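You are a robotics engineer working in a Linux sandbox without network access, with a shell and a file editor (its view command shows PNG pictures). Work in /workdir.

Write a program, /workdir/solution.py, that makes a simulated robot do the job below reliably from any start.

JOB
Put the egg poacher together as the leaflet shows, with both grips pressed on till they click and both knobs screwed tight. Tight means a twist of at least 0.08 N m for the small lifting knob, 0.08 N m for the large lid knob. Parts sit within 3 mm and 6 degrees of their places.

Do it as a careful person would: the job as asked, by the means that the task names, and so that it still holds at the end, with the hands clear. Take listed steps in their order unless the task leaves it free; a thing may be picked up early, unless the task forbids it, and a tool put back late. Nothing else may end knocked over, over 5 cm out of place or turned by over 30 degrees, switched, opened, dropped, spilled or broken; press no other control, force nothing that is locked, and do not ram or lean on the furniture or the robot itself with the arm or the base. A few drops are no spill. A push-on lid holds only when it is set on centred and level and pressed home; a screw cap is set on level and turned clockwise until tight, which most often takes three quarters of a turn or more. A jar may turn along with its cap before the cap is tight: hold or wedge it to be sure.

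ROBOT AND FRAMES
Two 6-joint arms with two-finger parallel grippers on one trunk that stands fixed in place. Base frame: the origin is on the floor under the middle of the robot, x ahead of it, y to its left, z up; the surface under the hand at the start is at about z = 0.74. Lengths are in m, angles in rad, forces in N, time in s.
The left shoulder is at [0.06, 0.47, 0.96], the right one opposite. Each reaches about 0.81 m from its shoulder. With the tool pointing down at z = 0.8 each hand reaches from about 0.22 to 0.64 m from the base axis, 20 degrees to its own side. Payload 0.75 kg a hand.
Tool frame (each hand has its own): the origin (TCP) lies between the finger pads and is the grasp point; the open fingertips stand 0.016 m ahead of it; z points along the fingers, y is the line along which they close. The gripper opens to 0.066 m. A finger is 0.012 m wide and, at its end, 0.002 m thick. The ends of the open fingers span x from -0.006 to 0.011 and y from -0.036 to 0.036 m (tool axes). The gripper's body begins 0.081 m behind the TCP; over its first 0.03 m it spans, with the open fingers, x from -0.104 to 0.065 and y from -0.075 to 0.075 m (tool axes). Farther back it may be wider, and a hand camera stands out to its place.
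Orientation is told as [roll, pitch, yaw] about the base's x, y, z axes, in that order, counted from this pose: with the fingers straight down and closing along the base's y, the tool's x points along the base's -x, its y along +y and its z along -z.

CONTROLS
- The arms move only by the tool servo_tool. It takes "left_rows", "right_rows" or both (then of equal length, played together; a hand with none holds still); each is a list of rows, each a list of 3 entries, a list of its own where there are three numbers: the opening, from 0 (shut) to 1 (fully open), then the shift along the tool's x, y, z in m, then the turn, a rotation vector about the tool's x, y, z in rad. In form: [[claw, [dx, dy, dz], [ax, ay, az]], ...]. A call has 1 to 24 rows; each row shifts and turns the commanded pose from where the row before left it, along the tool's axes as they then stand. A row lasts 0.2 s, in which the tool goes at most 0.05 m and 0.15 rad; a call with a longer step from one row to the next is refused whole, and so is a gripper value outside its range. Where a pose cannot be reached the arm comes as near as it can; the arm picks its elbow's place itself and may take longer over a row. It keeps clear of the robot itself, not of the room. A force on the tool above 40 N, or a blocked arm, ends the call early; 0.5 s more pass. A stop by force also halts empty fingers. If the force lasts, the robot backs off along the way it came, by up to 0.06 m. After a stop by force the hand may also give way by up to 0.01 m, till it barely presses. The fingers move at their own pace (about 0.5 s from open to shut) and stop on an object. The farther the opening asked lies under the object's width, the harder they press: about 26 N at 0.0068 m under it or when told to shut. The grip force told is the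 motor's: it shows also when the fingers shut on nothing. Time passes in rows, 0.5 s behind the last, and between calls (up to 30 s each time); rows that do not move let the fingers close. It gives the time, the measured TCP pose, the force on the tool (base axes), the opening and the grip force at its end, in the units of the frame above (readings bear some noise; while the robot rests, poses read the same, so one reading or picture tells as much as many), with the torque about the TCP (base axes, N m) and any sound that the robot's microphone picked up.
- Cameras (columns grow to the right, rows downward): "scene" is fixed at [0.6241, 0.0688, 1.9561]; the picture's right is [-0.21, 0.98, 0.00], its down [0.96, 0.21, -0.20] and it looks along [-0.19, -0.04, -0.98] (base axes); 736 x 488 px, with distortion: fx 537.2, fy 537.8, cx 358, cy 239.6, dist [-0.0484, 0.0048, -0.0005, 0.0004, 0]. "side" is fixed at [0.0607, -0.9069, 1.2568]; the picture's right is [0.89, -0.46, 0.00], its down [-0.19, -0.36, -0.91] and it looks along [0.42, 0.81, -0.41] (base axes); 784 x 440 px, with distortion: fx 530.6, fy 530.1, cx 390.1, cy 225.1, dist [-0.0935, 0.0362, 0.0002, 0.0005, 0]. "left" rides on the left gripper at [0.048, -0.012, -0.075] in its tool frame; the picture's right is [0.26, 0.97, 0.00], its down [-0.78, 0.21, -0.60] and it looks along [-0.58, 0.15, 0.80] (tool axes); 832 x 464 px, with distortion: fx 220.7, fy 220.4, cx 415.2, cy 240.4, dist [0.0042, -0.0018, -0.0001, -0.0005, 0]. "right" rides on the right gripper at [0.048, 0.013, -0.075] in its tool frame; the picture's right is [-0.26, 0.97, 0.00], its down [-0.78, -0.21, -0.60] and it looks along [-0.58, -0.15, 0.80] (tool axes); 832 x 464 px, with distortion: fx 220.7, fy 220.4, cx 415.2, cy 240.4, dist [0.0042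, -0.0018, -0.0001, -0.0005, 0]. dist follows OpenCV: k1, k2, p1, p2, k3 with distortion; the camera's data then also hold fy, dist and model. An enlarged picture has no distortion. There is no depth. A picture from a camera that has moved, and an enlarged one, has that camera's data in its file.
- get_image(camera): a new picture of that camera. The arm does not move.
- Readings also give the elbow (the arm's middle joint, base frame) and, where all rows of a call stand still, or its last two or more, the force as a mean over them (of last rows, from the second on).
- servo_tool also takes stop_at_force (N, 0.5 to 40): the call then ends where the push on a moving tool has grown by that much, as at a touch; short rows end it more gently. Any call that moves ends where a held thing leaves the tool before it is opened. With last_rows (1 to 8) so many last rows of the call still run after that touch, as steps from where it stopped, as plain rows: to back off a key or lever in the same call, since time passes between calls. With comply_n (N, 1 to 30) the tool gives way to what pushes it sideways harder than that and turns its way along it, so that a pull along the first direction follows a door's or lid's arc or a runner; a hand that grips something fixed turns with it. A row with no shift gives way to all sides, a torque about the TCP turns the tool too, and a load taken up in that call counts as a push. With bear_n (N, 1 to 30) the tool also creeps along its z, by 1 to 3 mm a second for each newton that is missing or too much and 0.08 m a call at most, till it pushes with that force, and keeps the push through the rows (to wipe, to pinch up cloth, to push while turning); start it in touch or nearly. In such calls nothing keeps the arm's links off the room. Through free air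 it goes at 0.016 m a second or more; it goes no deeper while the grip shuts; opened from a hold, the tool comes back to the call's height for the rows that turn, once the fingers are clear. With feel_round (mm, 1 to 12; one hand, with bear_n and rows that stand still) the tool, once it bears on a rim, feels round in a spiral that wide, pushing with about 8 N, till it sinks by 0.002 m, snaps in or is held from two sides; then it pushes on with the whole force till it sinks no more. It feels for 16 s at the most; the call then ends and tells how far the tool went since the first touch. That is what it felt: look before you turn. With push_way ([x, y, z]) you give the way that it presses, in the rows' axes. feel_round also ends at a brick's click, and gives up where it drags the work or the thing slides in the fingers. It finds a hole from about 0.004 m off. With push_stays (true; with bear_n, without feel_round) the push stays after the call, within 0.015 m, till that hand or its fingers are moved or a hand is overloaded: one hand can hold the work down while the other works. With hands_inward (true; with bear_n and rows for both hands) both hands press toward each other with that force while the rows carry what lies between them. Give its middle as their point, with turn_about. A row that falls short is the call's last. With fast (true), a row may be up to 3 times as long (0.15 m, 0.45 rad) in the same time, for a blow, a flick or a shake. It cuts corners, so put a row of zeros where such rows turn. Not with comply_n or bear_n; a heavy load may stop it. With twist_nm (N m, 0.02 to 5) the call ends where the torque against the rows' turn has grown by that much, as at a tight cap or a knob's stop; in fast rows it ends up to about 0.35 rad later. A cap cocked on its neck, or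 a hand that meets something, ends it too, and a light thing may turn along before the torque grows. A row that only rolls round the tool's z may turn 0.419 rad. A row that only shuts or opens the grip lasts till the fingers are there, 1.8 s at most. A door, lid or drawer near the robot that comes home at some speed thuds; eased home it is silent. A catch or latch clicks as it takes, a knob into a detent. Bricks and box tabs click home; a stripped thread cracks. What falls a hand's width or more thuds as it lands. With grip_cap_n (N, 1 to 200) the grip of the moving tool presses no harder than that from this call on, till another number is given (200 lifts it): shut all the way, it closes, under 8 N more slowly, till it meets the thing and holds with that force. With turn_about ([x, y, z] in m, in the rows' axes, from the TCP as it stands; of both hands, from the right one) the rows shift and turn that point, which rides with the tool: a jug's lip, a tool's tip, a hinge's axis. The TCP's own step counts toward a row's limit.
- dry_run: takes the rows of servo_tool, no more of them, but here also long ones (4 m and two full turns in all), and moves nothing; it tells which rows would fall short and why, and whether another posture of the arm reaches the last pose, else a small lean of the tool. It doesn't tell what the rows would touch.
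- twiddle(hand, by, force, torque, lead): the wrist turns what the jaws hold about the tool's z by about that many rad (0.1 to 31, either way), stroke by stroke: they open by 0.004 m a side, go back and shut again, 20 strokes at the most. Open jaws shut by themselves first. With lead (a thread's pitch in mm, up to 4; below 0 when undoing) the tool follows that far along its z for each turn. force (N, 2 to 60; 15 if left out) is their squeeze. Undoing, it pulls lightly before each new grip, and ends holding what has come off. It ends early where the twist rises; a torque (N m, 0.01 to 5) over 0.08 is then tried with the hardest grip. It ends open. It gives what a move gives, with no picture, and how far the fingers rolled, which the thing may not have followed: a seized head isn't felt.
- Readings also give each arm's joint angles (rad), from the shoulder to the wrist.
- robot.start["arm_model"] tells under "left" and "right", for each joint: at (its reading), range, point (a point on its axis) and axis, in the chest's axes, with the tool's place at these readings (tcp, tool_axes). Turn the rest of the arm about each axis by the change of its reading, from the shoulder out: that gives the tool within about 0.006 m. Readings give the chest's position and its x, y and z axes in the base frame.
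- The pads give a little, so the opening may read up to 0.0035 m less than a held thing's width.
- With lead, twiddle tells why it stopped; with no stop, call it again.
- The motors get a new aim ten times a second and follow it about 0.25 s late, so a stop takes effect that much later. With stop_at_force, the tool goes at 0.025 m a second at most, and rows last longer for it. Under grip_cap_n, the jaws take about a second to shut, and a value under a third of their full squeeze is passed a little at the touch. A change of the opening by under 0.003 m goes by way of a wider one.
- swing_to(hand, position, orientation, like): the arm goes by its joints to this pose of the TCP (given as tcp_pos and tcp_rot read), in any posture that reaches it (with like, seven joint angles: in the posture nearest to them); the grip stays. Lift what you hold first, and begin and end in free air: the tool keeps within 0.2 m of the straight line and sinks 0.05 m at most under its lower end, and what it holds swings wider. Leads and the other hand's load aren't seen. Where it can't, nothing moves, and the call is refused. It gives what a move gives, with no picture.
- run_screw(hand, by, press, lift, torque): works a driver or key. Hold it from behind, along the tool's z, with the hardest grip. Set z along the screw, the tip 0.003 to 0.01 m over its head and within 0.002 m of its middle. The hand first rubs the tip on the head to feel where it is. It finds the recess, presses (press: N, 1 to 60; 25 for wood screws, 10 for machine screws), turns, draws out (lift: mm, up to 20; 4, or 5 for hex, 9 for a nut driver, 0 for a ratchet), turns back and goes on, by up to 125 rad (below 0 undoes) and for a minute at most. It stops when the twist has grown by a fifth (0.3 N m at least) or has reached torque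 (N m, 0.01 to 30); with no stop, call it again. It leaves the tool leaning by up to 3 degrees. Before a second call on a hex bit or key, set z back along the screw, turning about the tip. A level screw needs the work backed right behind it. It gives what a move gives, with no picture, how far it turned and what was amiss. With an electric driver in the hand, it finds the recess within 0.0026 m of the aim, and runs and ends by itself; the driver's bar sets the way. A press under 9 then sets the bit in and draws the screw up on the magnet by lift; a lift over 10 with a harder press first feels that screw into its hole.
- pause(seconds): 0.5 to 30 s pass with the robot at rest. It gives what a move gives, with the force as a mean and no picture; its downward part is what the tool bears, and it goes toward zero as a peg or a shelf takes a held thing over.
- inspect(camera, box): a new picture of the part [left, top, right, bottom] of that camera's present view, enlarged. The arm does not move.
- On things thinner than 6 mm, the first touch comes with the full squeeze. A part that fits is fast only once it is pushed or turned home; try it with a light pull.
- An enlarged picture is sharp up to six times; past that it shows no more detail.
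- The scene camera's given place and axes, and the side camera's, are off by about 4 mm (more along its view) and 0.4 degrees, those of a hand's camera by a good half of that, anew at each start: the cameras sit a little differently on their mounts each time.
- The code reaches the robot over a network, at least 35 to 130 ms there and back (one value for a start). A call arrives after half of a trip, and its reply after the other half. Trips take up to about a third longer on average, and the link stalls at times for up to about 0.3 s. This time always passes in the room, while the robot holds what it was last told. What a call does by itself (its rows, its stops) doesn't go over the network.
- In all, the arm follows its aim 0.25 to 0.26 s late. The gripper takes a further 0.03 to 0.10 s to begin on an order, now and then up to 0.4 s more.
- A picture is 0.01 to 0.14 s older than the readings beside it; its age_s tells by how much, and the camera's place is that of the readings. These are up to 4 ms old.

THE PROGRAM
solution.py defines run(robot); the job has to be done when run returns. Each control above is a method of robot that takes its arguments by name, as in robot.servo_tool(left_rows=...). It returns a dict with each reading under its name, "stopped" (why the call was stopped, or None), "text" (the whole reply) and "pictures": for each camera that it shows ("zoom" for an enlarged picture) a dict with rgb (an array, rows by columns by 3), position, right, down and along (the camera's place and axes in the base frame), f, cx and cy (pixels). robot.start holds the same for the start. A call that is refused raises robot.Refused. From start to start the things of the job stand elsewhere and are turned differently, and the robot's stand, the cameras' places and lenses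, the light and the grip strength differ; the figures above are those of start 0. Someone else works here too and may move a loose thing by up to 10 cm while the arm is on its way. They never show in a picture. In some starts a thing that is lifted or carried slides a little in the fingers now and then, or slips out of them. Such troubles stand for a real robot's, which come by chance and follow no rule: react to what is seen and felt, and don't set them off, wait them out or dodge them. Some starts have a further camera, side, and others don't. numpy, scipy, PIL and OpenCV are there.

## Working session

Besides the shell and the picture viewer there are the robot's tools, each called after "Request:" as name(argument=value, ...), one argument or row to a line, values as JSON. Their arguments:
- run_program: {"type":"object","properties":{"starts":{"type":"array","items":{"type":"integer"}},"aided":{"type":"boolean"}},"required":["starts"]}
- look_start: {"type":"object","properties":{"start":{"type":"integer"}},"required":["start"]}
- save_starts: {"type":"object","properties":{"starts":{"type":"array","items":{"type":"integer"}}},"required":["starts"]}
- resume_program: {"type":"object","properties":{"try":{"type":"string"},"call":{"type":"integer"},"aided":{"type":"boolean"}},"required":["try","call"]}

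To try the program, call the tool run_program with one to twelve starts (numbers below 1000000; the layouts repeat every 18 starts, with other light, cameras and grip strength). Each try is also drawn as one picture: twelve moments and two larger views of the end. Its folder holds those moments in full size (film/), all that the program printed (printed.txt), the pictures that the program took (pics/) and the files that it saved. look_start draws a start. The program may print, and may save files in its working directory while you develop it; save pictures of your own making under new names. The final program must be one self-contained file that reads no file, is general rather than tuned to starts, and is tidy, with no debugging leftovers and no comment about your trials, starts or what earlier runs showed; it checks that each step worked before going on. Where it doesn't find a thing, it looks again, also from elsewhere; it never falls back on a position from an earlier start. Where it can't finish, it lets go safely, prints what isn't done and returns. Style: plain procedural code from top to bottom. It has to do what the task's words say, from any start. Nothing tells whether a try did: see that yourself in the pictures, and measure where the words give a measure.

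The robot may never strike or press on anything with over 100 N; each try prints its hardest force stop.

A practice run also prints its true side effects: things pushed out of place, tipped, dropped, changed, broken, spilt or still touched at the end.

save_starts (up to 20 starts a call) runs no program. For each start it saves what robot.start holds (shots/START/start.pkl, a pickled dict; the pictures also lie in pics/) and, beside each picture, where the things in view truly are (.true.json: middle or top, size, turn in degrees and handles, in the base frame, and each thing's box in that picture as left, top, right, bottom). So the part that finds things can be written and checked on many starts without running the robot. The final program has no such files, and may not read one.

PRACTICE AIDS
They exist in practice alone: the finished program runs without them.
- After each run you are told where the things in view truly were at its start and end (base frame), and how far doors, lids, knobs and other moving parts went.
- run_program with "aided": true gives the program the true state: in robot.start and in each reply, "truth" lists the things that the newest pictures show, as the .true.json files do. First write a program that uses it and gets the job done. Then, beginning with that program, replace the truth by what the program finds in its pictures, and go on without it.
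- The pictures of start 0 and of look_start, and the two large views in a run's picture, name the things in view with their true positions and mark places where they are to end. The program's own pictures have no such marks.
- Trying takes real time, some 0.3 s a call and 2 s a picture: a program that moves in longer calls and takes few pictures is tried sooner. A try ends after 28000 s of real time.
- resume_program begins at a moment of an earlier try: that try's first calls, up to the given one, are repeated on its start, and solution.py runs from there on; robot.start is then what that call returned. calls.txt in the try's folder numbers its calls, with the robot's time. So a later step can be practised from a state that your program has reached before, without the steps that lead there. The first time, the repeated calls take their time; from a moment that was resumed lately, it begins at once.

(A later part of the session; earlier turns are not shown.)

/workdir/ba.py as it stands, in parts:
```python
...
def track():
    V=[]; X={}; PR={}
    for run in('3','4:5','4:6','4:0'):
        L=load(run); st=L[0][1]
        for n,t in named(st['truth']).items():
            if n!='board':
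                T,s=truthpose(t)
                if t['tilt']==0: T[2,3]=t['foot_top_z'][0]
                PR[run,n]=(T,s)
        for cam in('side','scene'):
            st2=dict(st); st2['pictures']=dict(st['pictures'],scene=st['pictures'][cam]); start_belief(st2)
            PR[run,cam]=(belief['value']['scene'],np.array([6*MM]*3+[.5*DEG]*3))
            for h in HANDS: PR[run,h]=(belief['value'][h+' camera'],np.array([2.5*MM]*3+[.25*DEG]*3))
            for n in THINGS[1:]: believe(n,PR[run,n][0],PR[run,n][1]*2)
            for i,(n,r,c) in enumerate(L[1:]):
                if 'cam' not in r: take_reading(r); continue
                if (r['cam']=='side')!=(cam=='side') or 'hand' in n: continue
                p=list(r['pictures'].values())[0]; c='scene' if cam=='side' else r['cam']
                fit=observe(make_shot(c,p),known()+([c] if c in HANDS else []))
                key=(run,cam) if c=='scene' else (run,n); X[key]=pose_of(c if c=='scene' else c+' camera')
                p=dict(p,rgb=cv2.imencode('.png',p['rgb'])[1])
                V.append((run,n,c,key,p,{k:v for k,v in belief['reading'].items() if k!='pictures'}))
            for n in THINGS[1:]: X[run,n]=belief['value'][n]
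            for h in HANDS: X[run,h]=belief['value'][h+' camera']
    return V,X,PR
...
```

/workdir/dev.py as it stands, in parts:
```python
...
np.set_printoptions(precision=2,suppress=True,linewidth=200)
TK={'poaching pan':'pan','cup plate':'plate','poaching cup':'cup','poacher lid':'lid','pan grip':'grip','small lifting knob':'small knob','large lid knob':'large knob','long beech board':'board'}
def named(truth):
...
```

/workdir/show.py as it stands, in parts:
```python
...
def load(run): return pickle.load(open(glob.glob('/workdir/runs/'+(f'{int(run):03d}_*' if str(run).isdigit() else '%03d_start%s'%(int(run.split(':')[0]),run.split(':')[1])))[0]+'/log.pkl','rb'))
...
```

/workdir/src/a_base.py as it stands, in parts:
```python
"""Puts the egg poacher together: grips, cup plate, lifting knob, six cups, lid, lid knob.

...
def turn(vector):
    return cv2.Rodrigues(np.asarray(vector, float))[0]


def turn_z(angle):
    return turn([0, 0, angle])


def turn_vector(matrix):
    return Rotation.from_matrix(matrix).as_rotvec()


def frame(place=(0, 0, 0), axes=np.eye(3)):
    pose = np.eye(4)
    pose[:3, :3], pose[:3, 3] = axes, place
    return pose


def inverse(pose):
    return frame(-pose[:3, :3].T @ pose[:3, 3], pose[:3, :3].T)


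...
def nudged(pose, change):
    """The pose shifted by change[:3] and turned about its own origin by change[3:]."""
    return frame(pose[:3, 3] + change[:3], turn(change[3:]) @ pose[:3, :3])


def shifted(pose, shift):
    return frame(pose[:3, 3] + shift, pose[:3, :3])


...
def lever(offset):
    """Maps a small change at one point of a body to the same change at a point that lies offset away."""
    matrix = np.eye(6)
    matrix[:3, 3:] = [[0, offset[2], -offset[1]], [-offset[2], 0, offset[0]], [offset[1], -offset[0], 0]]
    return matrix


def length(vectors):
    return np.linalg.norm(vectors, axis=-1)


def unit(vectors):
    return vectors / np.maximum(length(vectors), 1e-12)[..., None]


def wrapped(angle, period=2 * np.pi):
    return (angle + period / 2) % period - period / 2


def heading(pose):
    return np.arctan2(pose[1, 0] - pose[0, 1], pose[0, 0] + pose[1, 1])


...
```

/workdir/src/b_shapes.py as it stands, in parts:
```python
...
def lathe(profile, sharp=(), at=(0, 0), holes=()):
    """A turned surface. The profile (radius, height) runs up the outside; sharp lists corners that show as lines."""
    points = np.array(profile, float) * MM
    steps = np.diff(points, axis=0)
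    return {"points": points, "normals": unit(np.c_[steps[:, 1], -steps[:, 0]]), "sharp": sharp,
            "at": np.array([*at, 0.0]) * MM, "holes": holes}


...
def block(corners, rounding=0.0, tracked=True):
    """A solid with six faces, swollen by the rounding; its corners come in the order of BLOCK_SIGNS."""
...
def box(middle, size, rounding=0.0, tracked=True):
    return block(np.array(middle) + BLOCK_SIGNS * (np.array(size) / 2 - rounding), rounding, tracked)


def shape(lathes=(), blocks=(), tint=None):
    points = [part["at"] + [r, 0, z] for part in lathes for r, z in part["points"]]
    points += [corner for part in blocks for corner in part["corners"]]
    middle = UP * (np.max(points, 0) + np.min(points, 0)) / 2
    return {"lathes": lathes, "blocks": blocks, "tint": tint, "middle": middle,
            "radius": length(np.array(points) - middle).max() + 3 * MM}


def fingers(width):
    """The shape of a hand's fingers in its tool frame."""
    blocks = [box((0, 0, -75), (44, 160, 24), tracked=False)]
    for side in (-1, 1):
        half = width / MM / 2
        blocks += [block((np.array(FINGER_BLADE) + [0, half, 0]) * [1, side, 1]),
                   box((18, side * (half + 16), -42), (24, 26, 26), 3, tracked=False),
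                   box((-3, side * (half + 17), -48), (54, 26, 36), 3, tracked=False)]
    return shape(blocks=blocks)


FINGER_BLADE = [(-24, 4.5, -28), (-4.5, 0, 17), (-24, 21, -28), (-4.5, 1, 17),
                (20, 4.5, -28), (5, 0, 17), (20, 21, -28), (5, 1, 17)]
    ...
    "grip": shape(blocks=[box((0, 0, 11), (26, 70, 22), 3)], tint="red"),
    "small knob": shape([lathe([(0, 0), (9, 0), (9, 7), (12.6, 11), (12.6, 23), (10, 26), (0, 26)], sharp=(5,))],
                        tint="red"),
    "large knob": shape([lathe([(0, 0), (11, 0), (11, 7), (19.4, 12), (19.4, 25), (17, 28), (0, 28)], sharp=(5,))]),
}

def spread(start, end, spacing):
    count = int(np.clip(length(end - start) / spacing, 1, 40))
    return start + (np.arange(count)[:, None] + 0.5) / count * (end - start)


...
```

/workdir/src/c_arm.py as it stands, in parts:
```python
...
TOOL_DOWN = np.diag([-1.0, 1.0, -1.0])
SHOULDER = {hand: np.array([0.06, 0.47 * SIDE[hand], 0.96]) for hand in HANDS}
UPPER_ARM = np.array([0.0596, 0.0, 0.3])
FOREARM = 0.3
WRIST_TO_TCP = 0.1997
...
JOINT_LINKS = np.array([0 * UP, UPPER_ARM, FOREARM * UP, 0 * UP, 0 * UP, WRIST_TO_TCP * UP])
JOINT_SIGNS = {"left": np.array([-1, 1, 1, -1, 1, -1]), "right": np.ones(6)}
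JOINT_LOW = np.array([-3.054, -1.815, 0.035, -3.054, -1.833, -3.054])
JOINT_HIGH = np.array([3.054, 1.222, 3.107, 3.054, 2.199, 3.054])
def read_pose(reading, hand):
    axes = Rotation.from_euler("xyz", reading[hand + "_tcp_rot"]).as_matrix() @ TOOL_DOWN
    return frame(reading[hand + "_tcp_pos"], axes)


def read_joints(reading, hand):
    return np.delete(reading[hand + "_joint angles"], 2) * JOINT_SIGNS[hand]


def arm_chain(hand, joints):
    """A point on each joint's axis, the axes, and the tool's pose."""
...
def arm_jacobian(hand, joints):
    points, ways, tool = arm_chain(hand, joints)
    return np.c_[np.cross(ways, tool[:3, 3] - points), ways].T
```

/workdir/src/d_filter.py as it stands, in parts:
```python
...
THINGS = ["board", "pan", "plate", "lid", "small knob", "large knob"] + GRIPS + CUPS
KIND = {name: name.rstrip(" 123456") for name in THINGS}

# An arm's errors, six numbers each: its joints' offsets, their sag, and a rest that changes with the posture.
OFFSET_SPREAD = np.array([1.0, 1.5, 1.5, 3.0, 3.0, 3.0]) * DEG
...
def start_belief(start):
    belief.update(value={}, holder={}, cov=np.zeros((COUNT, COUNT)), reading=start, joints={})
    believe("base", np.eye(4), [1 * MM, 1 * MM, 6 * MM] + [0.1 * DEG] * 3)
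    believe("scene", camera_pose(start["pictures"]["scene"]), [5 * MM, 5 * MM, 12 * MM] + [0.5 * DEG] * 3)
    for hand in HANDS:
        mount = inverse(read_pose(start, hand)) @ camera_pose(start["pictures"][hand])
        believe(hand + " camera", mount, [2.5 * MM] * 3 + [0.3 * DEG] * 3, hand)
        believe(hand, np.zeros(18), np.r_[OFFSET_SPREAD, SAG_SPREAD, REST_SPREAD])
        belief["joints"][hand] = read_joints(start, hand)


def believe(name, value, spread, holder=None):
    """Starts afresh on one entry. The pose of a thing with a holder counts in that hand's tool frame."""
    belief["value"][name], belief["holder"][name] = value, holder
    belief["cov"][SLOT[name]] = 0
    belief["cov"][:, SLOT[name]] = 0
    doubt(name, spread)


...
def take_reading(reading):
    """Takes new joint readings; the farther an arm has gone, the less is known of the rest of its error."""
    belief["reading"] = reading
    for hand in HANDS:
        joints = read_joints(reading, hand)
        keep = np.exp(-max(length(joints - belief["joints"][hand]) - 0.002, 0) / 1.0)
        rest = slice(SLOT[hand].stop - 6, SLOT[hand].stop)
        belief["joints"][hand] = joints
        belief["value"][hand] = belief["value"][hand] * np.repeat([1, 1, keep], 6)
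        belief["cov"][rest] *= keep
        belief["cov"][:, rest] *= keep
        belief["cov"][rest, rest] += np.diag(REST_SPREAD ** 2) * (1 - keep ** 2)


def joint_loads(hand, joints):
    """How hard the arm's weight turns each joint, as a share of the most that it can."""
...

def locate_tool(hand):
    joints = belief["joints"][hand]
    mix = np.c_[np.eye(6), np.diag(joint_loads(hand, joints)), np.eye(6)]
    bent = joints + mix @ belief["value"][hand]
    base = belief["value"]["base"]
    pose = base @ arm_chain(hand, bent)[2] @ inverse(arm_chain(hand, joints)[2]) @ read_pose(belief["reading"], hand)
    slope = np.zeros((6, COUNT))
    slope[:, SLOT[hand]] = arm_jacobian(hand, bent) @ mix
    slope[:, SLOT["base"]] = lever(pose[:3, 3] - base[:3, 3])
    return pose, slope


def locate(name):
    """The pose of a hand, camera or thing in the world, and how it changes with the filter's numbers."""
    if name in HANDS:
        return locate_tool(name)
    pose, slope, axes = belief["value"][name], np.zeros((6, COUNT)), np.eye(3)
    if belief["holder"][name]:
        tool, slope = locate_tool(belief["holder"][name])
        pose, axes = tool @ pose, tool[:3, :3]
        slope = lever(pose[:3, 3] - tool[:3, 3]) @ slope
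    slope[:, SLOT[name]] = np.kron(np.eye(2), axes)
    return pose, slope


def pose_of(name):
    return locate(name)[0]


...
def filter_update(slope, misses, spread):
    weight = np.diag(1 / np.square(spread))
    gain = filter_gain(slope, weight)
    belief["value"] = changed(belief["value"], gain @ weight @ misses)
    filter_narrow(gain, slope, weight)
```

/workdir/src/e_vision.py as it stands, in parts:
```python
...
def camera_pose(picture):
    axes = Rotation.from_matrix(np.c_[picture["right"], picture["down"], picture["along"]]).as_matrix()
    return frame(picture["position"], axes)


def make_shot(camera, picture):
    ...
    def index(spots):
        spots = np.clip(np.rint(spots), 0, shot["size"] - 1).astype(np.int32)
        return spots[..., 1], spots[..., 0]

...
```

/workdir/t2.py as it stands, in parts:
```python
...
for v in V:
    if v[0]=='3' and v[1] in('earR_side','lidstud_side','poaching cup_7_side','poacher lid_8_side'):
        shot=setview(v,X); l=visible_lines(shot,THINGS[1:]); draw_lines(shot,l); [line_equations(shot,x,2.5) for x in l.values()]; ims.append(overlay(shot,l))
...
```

```bash
cd /workdir; python3 - <<'E'
import re
s=open('src/b_shapes.py').read()
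a=s.index('def fingers(width)'); b=s.index('def spread(')
s=s[:a]+'''FINGER_BLADE = [(-18.3, 4.6, -31.4), (-1.55, 0, 15.5), (-18.3, 19.8, -31.4), (-1.55, 1.9, 15.5),
                (18.4, 4.6, -31.4), (8.35, 0, 15.5), (18.4, 19.8, -31.4), (8.35, 1.9, 15.5)]


def fingers(width):
    """The shape of a hand's fingers in its tool frame."""
    half, blocks = width / MM / 2, [box((0, 0, -80), (40, 160, 20), tracked=False)]
    for side in (-1, 1):
        blocks += [block((np.array(FINGER_BLADE) + [0, half, 0]) * [1, side, 1]),
                   box((15, side * (half + 15), -44), (20, 21, 20), tracked=False),
                   box((-3, side * (half + 16), -52), (46, 22, 38), tracked=False)]
    return shape(blocks=blocks)


HOLE_RADIUS = 30.4
HOLE_ANGLES = np.radians(range(30, 360, 60))
HOLES = [(76 * np.cos(angle), 76 * np.sin(angle)) for angle in HOLE_ANGLES]
SHAPES = {
    "board": shape(blocks=[box((0, 0, 6), (900, 350, 12), 2.5)]),
    "pan": shape([lathe([(0, 0), (106.5, 0), (112.6, 6), (112.6, 43), (119.8, 45), (119.8, 62), (124, 63.7), (124, 64),
                         (118.8, 64), (117.8, 48.5), (109.6, 48.5), (109.6, 7), (105, 3), (0, 3)], sharp=(7, 8, 10))],
                 [part for side in (-1, 1) for part in (box((side * 139.3, 0, 50.2), (46, 53.9, 3.4), 0.6),
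                                                        box((side * 149.7, 0, 57), (5.4, 39.8, 13), 0.8))]),
    "plate": shape([lathe([(0, 0), (115.3, 0), (115.3, 2.9), (9.8, 2.9), (9.8, 14.2), (8.8, 15.2), (2.9, 15.2),
                           (2.9, 24), (2, 25), (0, 25)], sharp=(2,), holes=HOLES)]
                   + [lathe([(HOLE_RADIUS + 0.1, 2.9), (HOLE_RADIUS, 2.9), (HOLE_RADIUS, 0), (HOLE_RADIUS + 0.1, 0)],
                            sharp=(1,), at=at) for at in HOLES]),
    "lid": shape([lathe([(113, 0), (116, 0), (116, 8), (123.9, 9.2), (123.9, 9.6), (115.7, 11.6), (115.7, 21.1),
                         (112.7, 21.3), (113, 0), (116, 0)], sharp=(4, 6, 7)),
                  lathe([(0, 48.2), (10.8, 48.2), (10.8, 59.8), (9.8, 60.8), (2.9, 60.8), (2.9, 68.8), (2, 69.8),
                         (0, 69.8)])]),
    "cup": shape([lathe([(0, 0), (16.7, 0), (23.3, 6), (28, 17), (29, 27.3), (34.9, 27.3), (34.9, 29.1), (27.4, 29.1),
                         (25.5, 17), (21, 7), (16, 2), (0, 2)], sharp=(6, 7))],
                 [box((31, 0, 37.9), (3.7, 15.8, 20), 1)], "yellow"),
    "grip": shape(blocks=[box((0, 0, 11), (26, 70, 22), 4.2)], tint="red"),
    "small knob": shape([lathe([(0, 0), (9, 0), (9, 4.6), (13, 10.2), (13, 23), (10, 26), (0, 26)], sharp=(5,))],
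                        tint="red"),
    "large knob": shape([lathe([(0, 0), (10.5, 0), (10.5, 5), (20, 10.4), (20, 24.8), (17, 28), (0, 28)], sharp=(5,))]),
}


'''+s[b:]
open('src/b_shapes.py','w').write(s)

s=open('src/d_filter.py').read()
a=s.index("# An arm's errors"); b=s.index('def believe(')
s=s[:a]+'''# An arm's errors, six numbers each: its joints' offsets, their sag, and a rest at the tool that changes as it moves.
OFFSET_SPREAD = np.array([1.0, 1.5, 2.0, 2.5, 2.5, 3.0]) * DEG
SAG_SPREAD = np.array([0.01, 0.25, 0.25, 0.2, 0.2, 0.1]) * DEG
REST_SPREAD = np.repeat([0.4 * MM, 0.12 * DEG], 3)

SIZES = {name: 6 for name in THINGS + ["scene", "left camera", "right camera", "left base", "right base"]}
SIZES.update(left=18, right=18)
SLOT = {name: slice(end - size, end) for (name, size), end in zip(SIZES.items(), np.cumsum(list(SIZES.values())))}
COUNT = sum(SIZES.values())

belief = {}


def start_belief(start):
    belief.update(value={}, holder={}, cov=np.zeros((COUNT, COUNT)), reading=start,
                  joints={hand: read_joints(start, hand) for hand in HANDS})
    believe("scene", camera_pose(start["pictures"]["scene"]), [5 * MM, 5 * MM, 10 * MM] + [0.45 * DEG] * 3)
    for hand in HANDS:
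        mount = inverse(read_pose(start, hand)) @ camera_pose(start["pictures"][hand])
        believe(hand + " camera", mount, [2.5 * MM] * 3 + [0.25 * DEG] * 3, hand)
        believe(hand + " base", frame(SHOULDER[hand]), [4 * MM] * 3 + [0.25 * DEG] * 3)
        believe(hand, np.zeros(18), np.r_[OFFSET_SPREAD, SAG_SPREAD, REST_SPREAD])
        # The joints' errors turn the tool by degrees but shift it by millimetres only.
        filter_update(locate(hand)[1][:3], np.zeros(3), np.full(3, 7 * MM))


'''+s[b:]
s=s.replace('''        keep = np.exp(-max(length(joints - belief["joints"][hand]) - 0.002, 0) / 1.0)
''','''        keep = 0.93 * np.exp(-length(joints - belief["joints"][hand]))
''')
a=s.index("def locate_tool"); b=s.index('def locate(name)')
s=s[:a]+'''def joint_errors(hand, joints):
    errors = belief["value"][hand]
    return errors[:6] + errors[6:12] * joint_loads(hand, joints)


def base_error(hand):
    return belief["value"][hand + " base"] @ frame(-SHOULDER[hand])


def locate_tool(hand):
    joints = belief["joints"][hand]
    bent = joints + joint_errors(hand, joints)
    pose = nudged(base_error(hand) @ arm_chain(hand, bent)[2], belief["value"][hand][12:])
    slope, jacobian = np.zeros((6, COUNT)), arm_jacobian(hand, bent)
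    slope[:, SLOT[hand]] = np.c_[jacobian, jacobian * joint_loads(hand, joints), np.eye(6)]
    slope[:, SLOT[hand + " base"]] = lever(pose[:3, 3] - SHOULDER[hand])
    return pose, slope


def joints_for(hand, pose):
    """What the joints read when the tool truly is at this pose."""
    bent = solve_arm(hand, inverse(base_error(hand)) @ nudged(pose, -belief["value"][hand][12:]))
    return bent - joint_errors(hand, bent)


'''+s[b:]
open('src/d_filter.py','w').write(s)

s=open('src/c_arm.py').read()
s=s.replace('''JOINT_SIGNS = {"left": np.array([-1, 1, 1, -1, 1, -1]), "right": np.ones(6)}
''','')
s=s.replace('''    return np.delete(reading[hand + "_joint angles"], 2) * JOINT_SIGNS[hand]
''','''    return solve_arm(hand, read_pose(reading, hand))
''')
s+='''def wrist_offset(hand, pose):
    return pose[:3, 3] - WRIST_TO_TCP * pose[:3, 2] - SHOULDER[hand]


def solve_arm(hand, pose):
    """The joint angles for a tool pose, with the elbow up; the arm is stretched toward what it cannot reach."""
    wrist, upper = wrist_offset(hand, pose), length(UPPER_ARM)
    bend = np.arccos(np.clip((wrist @ wrist - upper ** 2 - FOREARM ** 2) / (2 * upper * FOREARM), -1, 1))
    slant = np.arctan2(length(wrist[:2]), wrist[2]) - np.arctan2(FOREARM * np.sin(bend), upper + FOREARM * np.cos(bend))
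    waist, crank = np.arctan2(wrist[1], wrist[0]), np.arctan2(UPPER_ARM[0], UPPER_ARM[2])
    rest = (turn_z(waist) @ turn([0, slant + bend, 0])).T @ pose[:3, :3]
    return np.array([waist, slant - crank, bend + crank, np.arctan2(rest[1, 2], rest[0, 2]),
                     np.arccos(np.clip(rest[2, 2], -1, 1)), np.arctan2(rest[2, 1], -rest[2, 0])])


'''
open('src/c_arm.py','w').write(s)
E
cat > src/f_motion.py <<'E'
# ---------------------------------------------------------------- moving

STIFFNESS = np.array([43.0, 265.0, 227.0, 10.0, 37.0, 10.4])
FRICTION_LAG = np.array([0.12, 0.45, 0.33, 0.08, 0.06, 0.25]) * DEG
STILL = [[0.0] * 3, [0.0] * 3]

drive = {}


def start_drive(robot):
    drive.update(robot=robot, opening={hand: 1.0 for hand in HANDS}, way={hand: np.zeros(6) for hand in HANDS},
                 aim={hand: read_pose(robot.start, hand) for hand in HANDS})


def tool_pose(place, yaw=0.0, lean=(0.0, 0.0)):
    return frame(place, turn([*lean, 0]) @ turn_z(yaw) @ TOOL_DOWN)


def tool_numbers(hand, pose):
    """Place, yaw and lean of a tool pose; the yaw is counted so that the wrist never passes its stop."""
    axis = np.cross(UP, -pose[:3, 2])
    lean = unit(axis) * np.arctan2(length(axis), -pose[2, 2])
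    joints = solve_arm(hand, pose)
    near = joints[0] - joints[5]
    return np.r_[pose[:3, 3], near + wrapped(heading(turn(-lean) @ pose[:3, :3] @ TOOL_DOWN) - near), lean[:2]]


def straight_path(hand, start, end, step):
    a, b = tool_numbers(hand, start), tool_numbers(hand, end)
    count = int(max(length((b - a)[:3]) / step, length((b - a)[3:]) / 0.12)) + 1
    return [tool_pose(c[:3], c[3], c[4:]) for c in np.linspace(a, b, count + 1)[1:]]


def note_reply(reply):
    before = dict(belief["joints"])
    take_reading(reply)
    for hand in HANDS:
        drive["way"][hand] = np.clip(drive["way"][hand] + (belief["joints"][hand] - before[hand]) / 0.0015
                                     * (np.abs(belief["joints"][hand] - before[hand]) > 0.001), -1, 1)
    return reply


def play(paths, **options):
    """Sends each hand's aim along its path of poses, one row to a pose."""
    rows = {}
    for hand, path in paths.items():
        steps = [inverse(a) @ b for a, b in zip([drive["aim"][hand]] + path, path)]
        rows[hand] = [[step[:3, 3].tolist(), turn_vector(step[:3, :3]).tolist()] for step in steps]
        rows[hand] += [STILL] * (max(map(len, paths.values())) - len(path))
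        drive["aim"][hand] = path[-1]
    for first in range(0, max(map(len, paths.values())), 24):
        reply = note_reply(drive["robot"].servo_tool(**options, **{
            hand + "_rows": [[drive["opening"][hand], *row] for row in rows[hand][first:first + 24]] for hand in rows}))
        if reply["stopped"]:
            drive["aim"].update({hand: read_pose(reply, hand) for hand in paths})
            break
    return reply


def aim_for(hand, goal):
    """The aim that brings the tool to the goal, given how far the joints lag behind their present aim."""
    change = joints_for(hand, goal) - belief["joints"][hand]
    way = np.where(np.abs(change) > 0.001, np.sign(change), drive["way"][hand])
    joints = solve_arm(hand, drive["aim"][hand]) + change + FRICTION_LAG * (way - drive["way"][hand])
    return arm_chain(hand, joints)[2]


def go(hand, goal, step=0.04, **options):
    path = straight_path(hand, drive["aim"][hand], aim_for(hand, goal), step)
    return play({hand: path + path[-1:]}, **options)


def look(camera, box=None):
    if box is None:
        return make_shot(camera, drive["robot"].get_image(camera=camera)["pictures"][camera])
    return make_shot(camera, drive["robot"].inspect(camera=camera, box=[int(b) for b in box])["pictures"]["zoom"])


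E
cat > devtail.py <<'E'


# ---- development wrapper
import pickle, time, traceback, os, copy
np.set_printoptions(precision=2, suppress=True, linewidth=200)
UN = np.repeat([MM, DEG], 3)
DEV = {"n": 0, "truth": []}
TK={'poaching pan':'pan','cup plate':'plate','poaching cup':'cup','poacher lid':'lid','pan grip':'grip','small lifting knob':'small knob','large lid knob':'large knob','long beech board':'board'}
def dbg(*a):
    with open("dbg.txt", "a") as f: print("[%d %.0fs]" % (DEV["n"], belief["reading"]["time_s"] if belief else 0), *a, file=f)
def _pack(r):
    r = dict(r)
    if r.get("pictures"): r["pictures"] = {k: dict(p, rgb=cv2.imencode(".png", p["rgb"])[1]) for k, p in r["pictures"].items()}
    return r
class Proxy:
    def __init__(s, robot):
        s.robot, s.start, s.Refused = robot, robot.start, robot.Refused
        s.f = open("rec.pkl", "wb"); pickle.dump(("start", {}, _pack(robot.start)), s.f)
    def __getattr__(s, name):
        def call(**kw):
            DEV["n"] += 1
            r = getattr(s.robot, name)(**kw)
            pickle.dump((name, kw, _pack(r)), s.f); s.f.flush()
            extra = [x for x in r["text"].split("\n") if not x.startswith(("left_", "right_", "chest", "time", "taken", "left joints allow", "right joints allow")) and "of its own" not in x]
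            if extra or r["stopped"]: dbg("  >>", name, r["stopped"], extra)
            if r.get("pictures") and "truth" in r: DEV["truth"] = r["truth"]
            return r
        return call
def truth_init(truth):
    for t in truth:
        n = [n for n in THINGS if KIND[n] == TK[t['name']] and n not in belief["value"]][0]
        R = turn_z(t['yaw']*DEG) @ turn([0, np.pi/2*(t['tilt'] == 90), 0]); loose = 0 < t['tilt'] < 80
        T = frame(np.array(t['centre']) - R @ UP*t['size'][2]/2, R)
        if t['tilt'] == 0: T[2, 3] = t['foot_top_z'][0]
        believe(n, T, [1*MM+loose*4*MM]*2+[(3 if loose else 0.3)*MM]+[(5 if loose else 0.1)*DEG]*2+[1*DEG])
def checkpoint(name):
    state = dict(belief={k: v for k, v in belief.items() if k != "reading"}, drive={k: v for k, v in drive.items() if k != "robot"})
    pickle.dump(state, open("ck_%s.pkl" % name, "wb")); dbg("CHECKPOINT", name, "call", DEV["n"])
def restore(robot, path):
    state = pickle.load(open(path, "rb")); belief.update(state["belief"], reading=robot.start); drive.update(state["drive"], robot=robot); take_reading(robot.start)
def save_overlay(shot, label):
    im = np.uint8(255*(shot['image'][:, :, ::-1]/255).clip(0, 1)**0.75).copy()
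    for n, l in shot.get("lines", {}).items():
        for p, w in zip(l['pixels'], l.get('weights', np.ones(len(l['pixels'])))):
            cv2.circle(im, tuple(np.int32(p*16)), 10, (0, 255, 0) if w > 0.25 else (255, 0, 255), -1, cv2.LINE_AA, 4)
    cv2.putText(im, label, (5, im.shape[0]-8), 0, 0.7, (0, 255, 255), 2)
    os.makedirs("ov", exist_ok=True); cv2.imwrite("ov/%03d.jpg" % DEV["n"], im, [1, 92])
_observe = observe
def observe(shot, names, *a, **k):
    before = {n: pose_of(n) for n in names}; fit = _observe(shot, names, *a, **k)
    dbg("  obs", shot["camera"], "; ".join("%s %.2f" % (n, v) + (" d%s" % np.round(gap(before[n], pose_of(n))/UN, 1) if np.abs(gap(before[n], pose_of(n))/UN).max() > 0.8 else "") for n, v in fit.items()))
    save_overlay(shot, "%d %s" % (DEV["n"], shot["camera"]))
    return fit
_run = run
def run(robot):
    t = time.time(); c = time.process_time()
    try: _run(Proxy(robot))
    except Exception: dbg(traceback.format_exc()); print(traceback.format_exc()[-600:])
    dbg("END real %.0f cpu %.0f" % (time.time()-t, time.process_time()-c))
E
cat > mk.sh <<'E'
#!/bin/bash
# mk.sh [experiment.py]: dev build of solution.py
cd /workdir; ( echo 'import os; os.environ["OMP_NUM_THREADS"]=os.environ["OPENBLAS_NUM_THREADS"]="1"'; cat src/*.py $1 devtail.py ) > solution.py; python3 -c "import solution"
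E
chmod +x mk.sh
cat > e1.py <<'E'
def run(robot):
    start_belief(robot.start); start_drive(robot); truth_init(robot.start['truth']); h='left'
    names=[n for n in THINGS if n!='board']
    def rep(tag,goal,r): dbg(tag,'err',gap(pose_of(h),goal)/UN,'lag',(solve_arm(h,drive['aim'][h])-belief['joints'][h])/DEG,'F',r[h+'_force'],r[h+'_ft_torque'])
    go('right',tool_pose([0.22,-0.22,1.05],0.8))
    observe(make_shot(h,robot.start['pictures'][h]),names+[h])
    for p,y in(([0.4,0.25,0.92],-0.5),([0.45,0.15,0.9],-2.2),([0.4,0.2,0.9],0.8)):
        go(h,tool_pose(p,y)); observe(look(h),names+[h])
    for p,y,l in(([0.515,0.025,0.88],-0.77,(-0.3,-0.3)),([0.34,0.14,0.85],0.3,(0,0)),([0.34,0.14,0.83],0.3,(0,0)),([0.56,0.02,0.87],-0.77,(-0.3,-0.3)),([0.3,0.45,0.85],1,(0,0))):
        g=tool_pose(p,y,l); dbg('reach',length(wrist_offset(h,g)))
        for k in range(4): rep('go%d'%k,g,go(h,g))
    rep('pause',g,note_reply(robot.pause(seconds=5)))
    drive['opening'][h]=0.0
    for l in((0,0),(-0.2,-0.4),(-0.35,0.2)):
        g=tool_pose([0.44,0.24,0.80],-0.5,l)@frame([-0.003,0,-0.0155]); go(h,shifted(g,0.06*UP)); go(h,g)
        g=shifted(g,-0.04*UP); go(h,g); rep('above',g,go(h,g))
        for k in range(6):
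            a=shifted(drive['aim'][h],-0.002*UP); rep('down',g,play({h:[a]*3}))
        q0=solve_arm(h,drive['aim'][h]); g=pose_of(h); J=arm_jacobian(h,belief['joints'][h])
        for F in(5,10,20,20,10,0):
            a=arm_chain(h,q0-J[2]*F/STIFFNESS)[2]; rep('F%d'%F,g,play({h:straight_path(h,drive['aim'][h],a,0.004)+[a]*3}))
        rep('up',shifted(g,0.01*UP),go(h,shifted(g,0.01*UP)))
    g=pose_of(h); rep('stopat',g,go(h,shifted(g,-0.03*UP),0.003,stop_at_force=3)); rep('hold',g,play({h:[drive['aim'][h]]*3}))
    way=(drive['aim'][h][:3,:3].T@-UP).tolist()
    rep('bear',g,play({h:[drive['aim'][h]]*15},bear_n=10,push_way=way)); rep('hold',g,play({h:[drive['aim'][h]]*3}))
    for k in range(3): rep('up',shifted(g,0.03*UP),go(h,shifted(g,0.03*UP)))
E
./mk.sh e1.py
```

```text
(no output)
```

Request:
run_program(
  starts=[6],
  aided=true,
)

```text
start 6: the program ran to its end; ended at 134 s after 87 calls; force stops 3, the hardest at 49 N; side effects: none; picture: runs/005_start6/film.png
truly, at the start (base frame, m): poaching pan middle [0.515, 0.025, 0.784], turned -90.0 degrees; cup plate middle [0.55, 0.379, 0.764], turned 155.0 degrees; poaching cup middle [0.319, 0.347, 0.776], turned 101.0 degrees; poaching cup middle [0.327, 0.245, 0.776], turned -21.0 degrees; poaching cup middle [0.342, 0.14, 0.776], turned 90.0 degrees; poaching cup middle [0.342, -0.09, 0.776], turned -90.0 degrees; poaching cup middle [0.342, -0.19, 0.776], turned -90.0 degrees; poaching cup middle [0.312, -0.307, 0.776], turned 56.0 degrees; poacher lid middle [0.515, -0.293, 0.787], turned -90.0 degrees; pan grip middle [0.274, 0.466, 0.753], turned -69.0 degrees; pan grip middle [0.336, -0.412, 0.763], turned 14.0 degrees; small lifting knob middle [0.34, 0.061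, 0.765], turned -90.0 degrees; large lid knob middle [0.34, -0.011, 0.766], turned -90.0 degrees; long beech board middle [0.47, 0.025, 0.746], turned -90.0 degrees
truly, at the end (base frame, m): poaching pan middle [0.515, 0.025, 0.784], turned -90.0 degrees; cup plate middle [0.55, 0.379, 0.764], turned 155.0 degrees; poaching cup middle [0.319, 0.347, 0.776], turned 101.0 degrees; poaching cup middle [0.327, 0.245, 0.776], turned -21.0 degrees; poaching cup middle [0.342, 0.14, 0.776], turned 90.0 degrees; poaching cup middle [0.342, -0.09, 0.776], turned -90.0 degrees; poaching cup middle [0.342, -0.19, 0.776], turned -90.0 degrees; poaching cup middle [0.312, -0.307, 0.776], turned 56.0 degrees; poacher lid middle [0.515, -0.293, 0.787], turned -90.0 degrees; pan grip middle [0.274, 0.466, 0.753], turned -69.0 degrees; pan grip middle [0.336, -0.412, 0.763], turned 14.0 degrees; small lifting knob middle [0.34, 0.061, 0.765], turned -90.0 degrees; large lid knob middle [0.34, -0.011, 0.766], turned -90.0 degrees; long beech board middle [0.47, 0.025, 0.746], turned -90.0 degrees; egg poacher leaflet middle [0.787, -0.053, 0.873], turned -95.0 degrees
```

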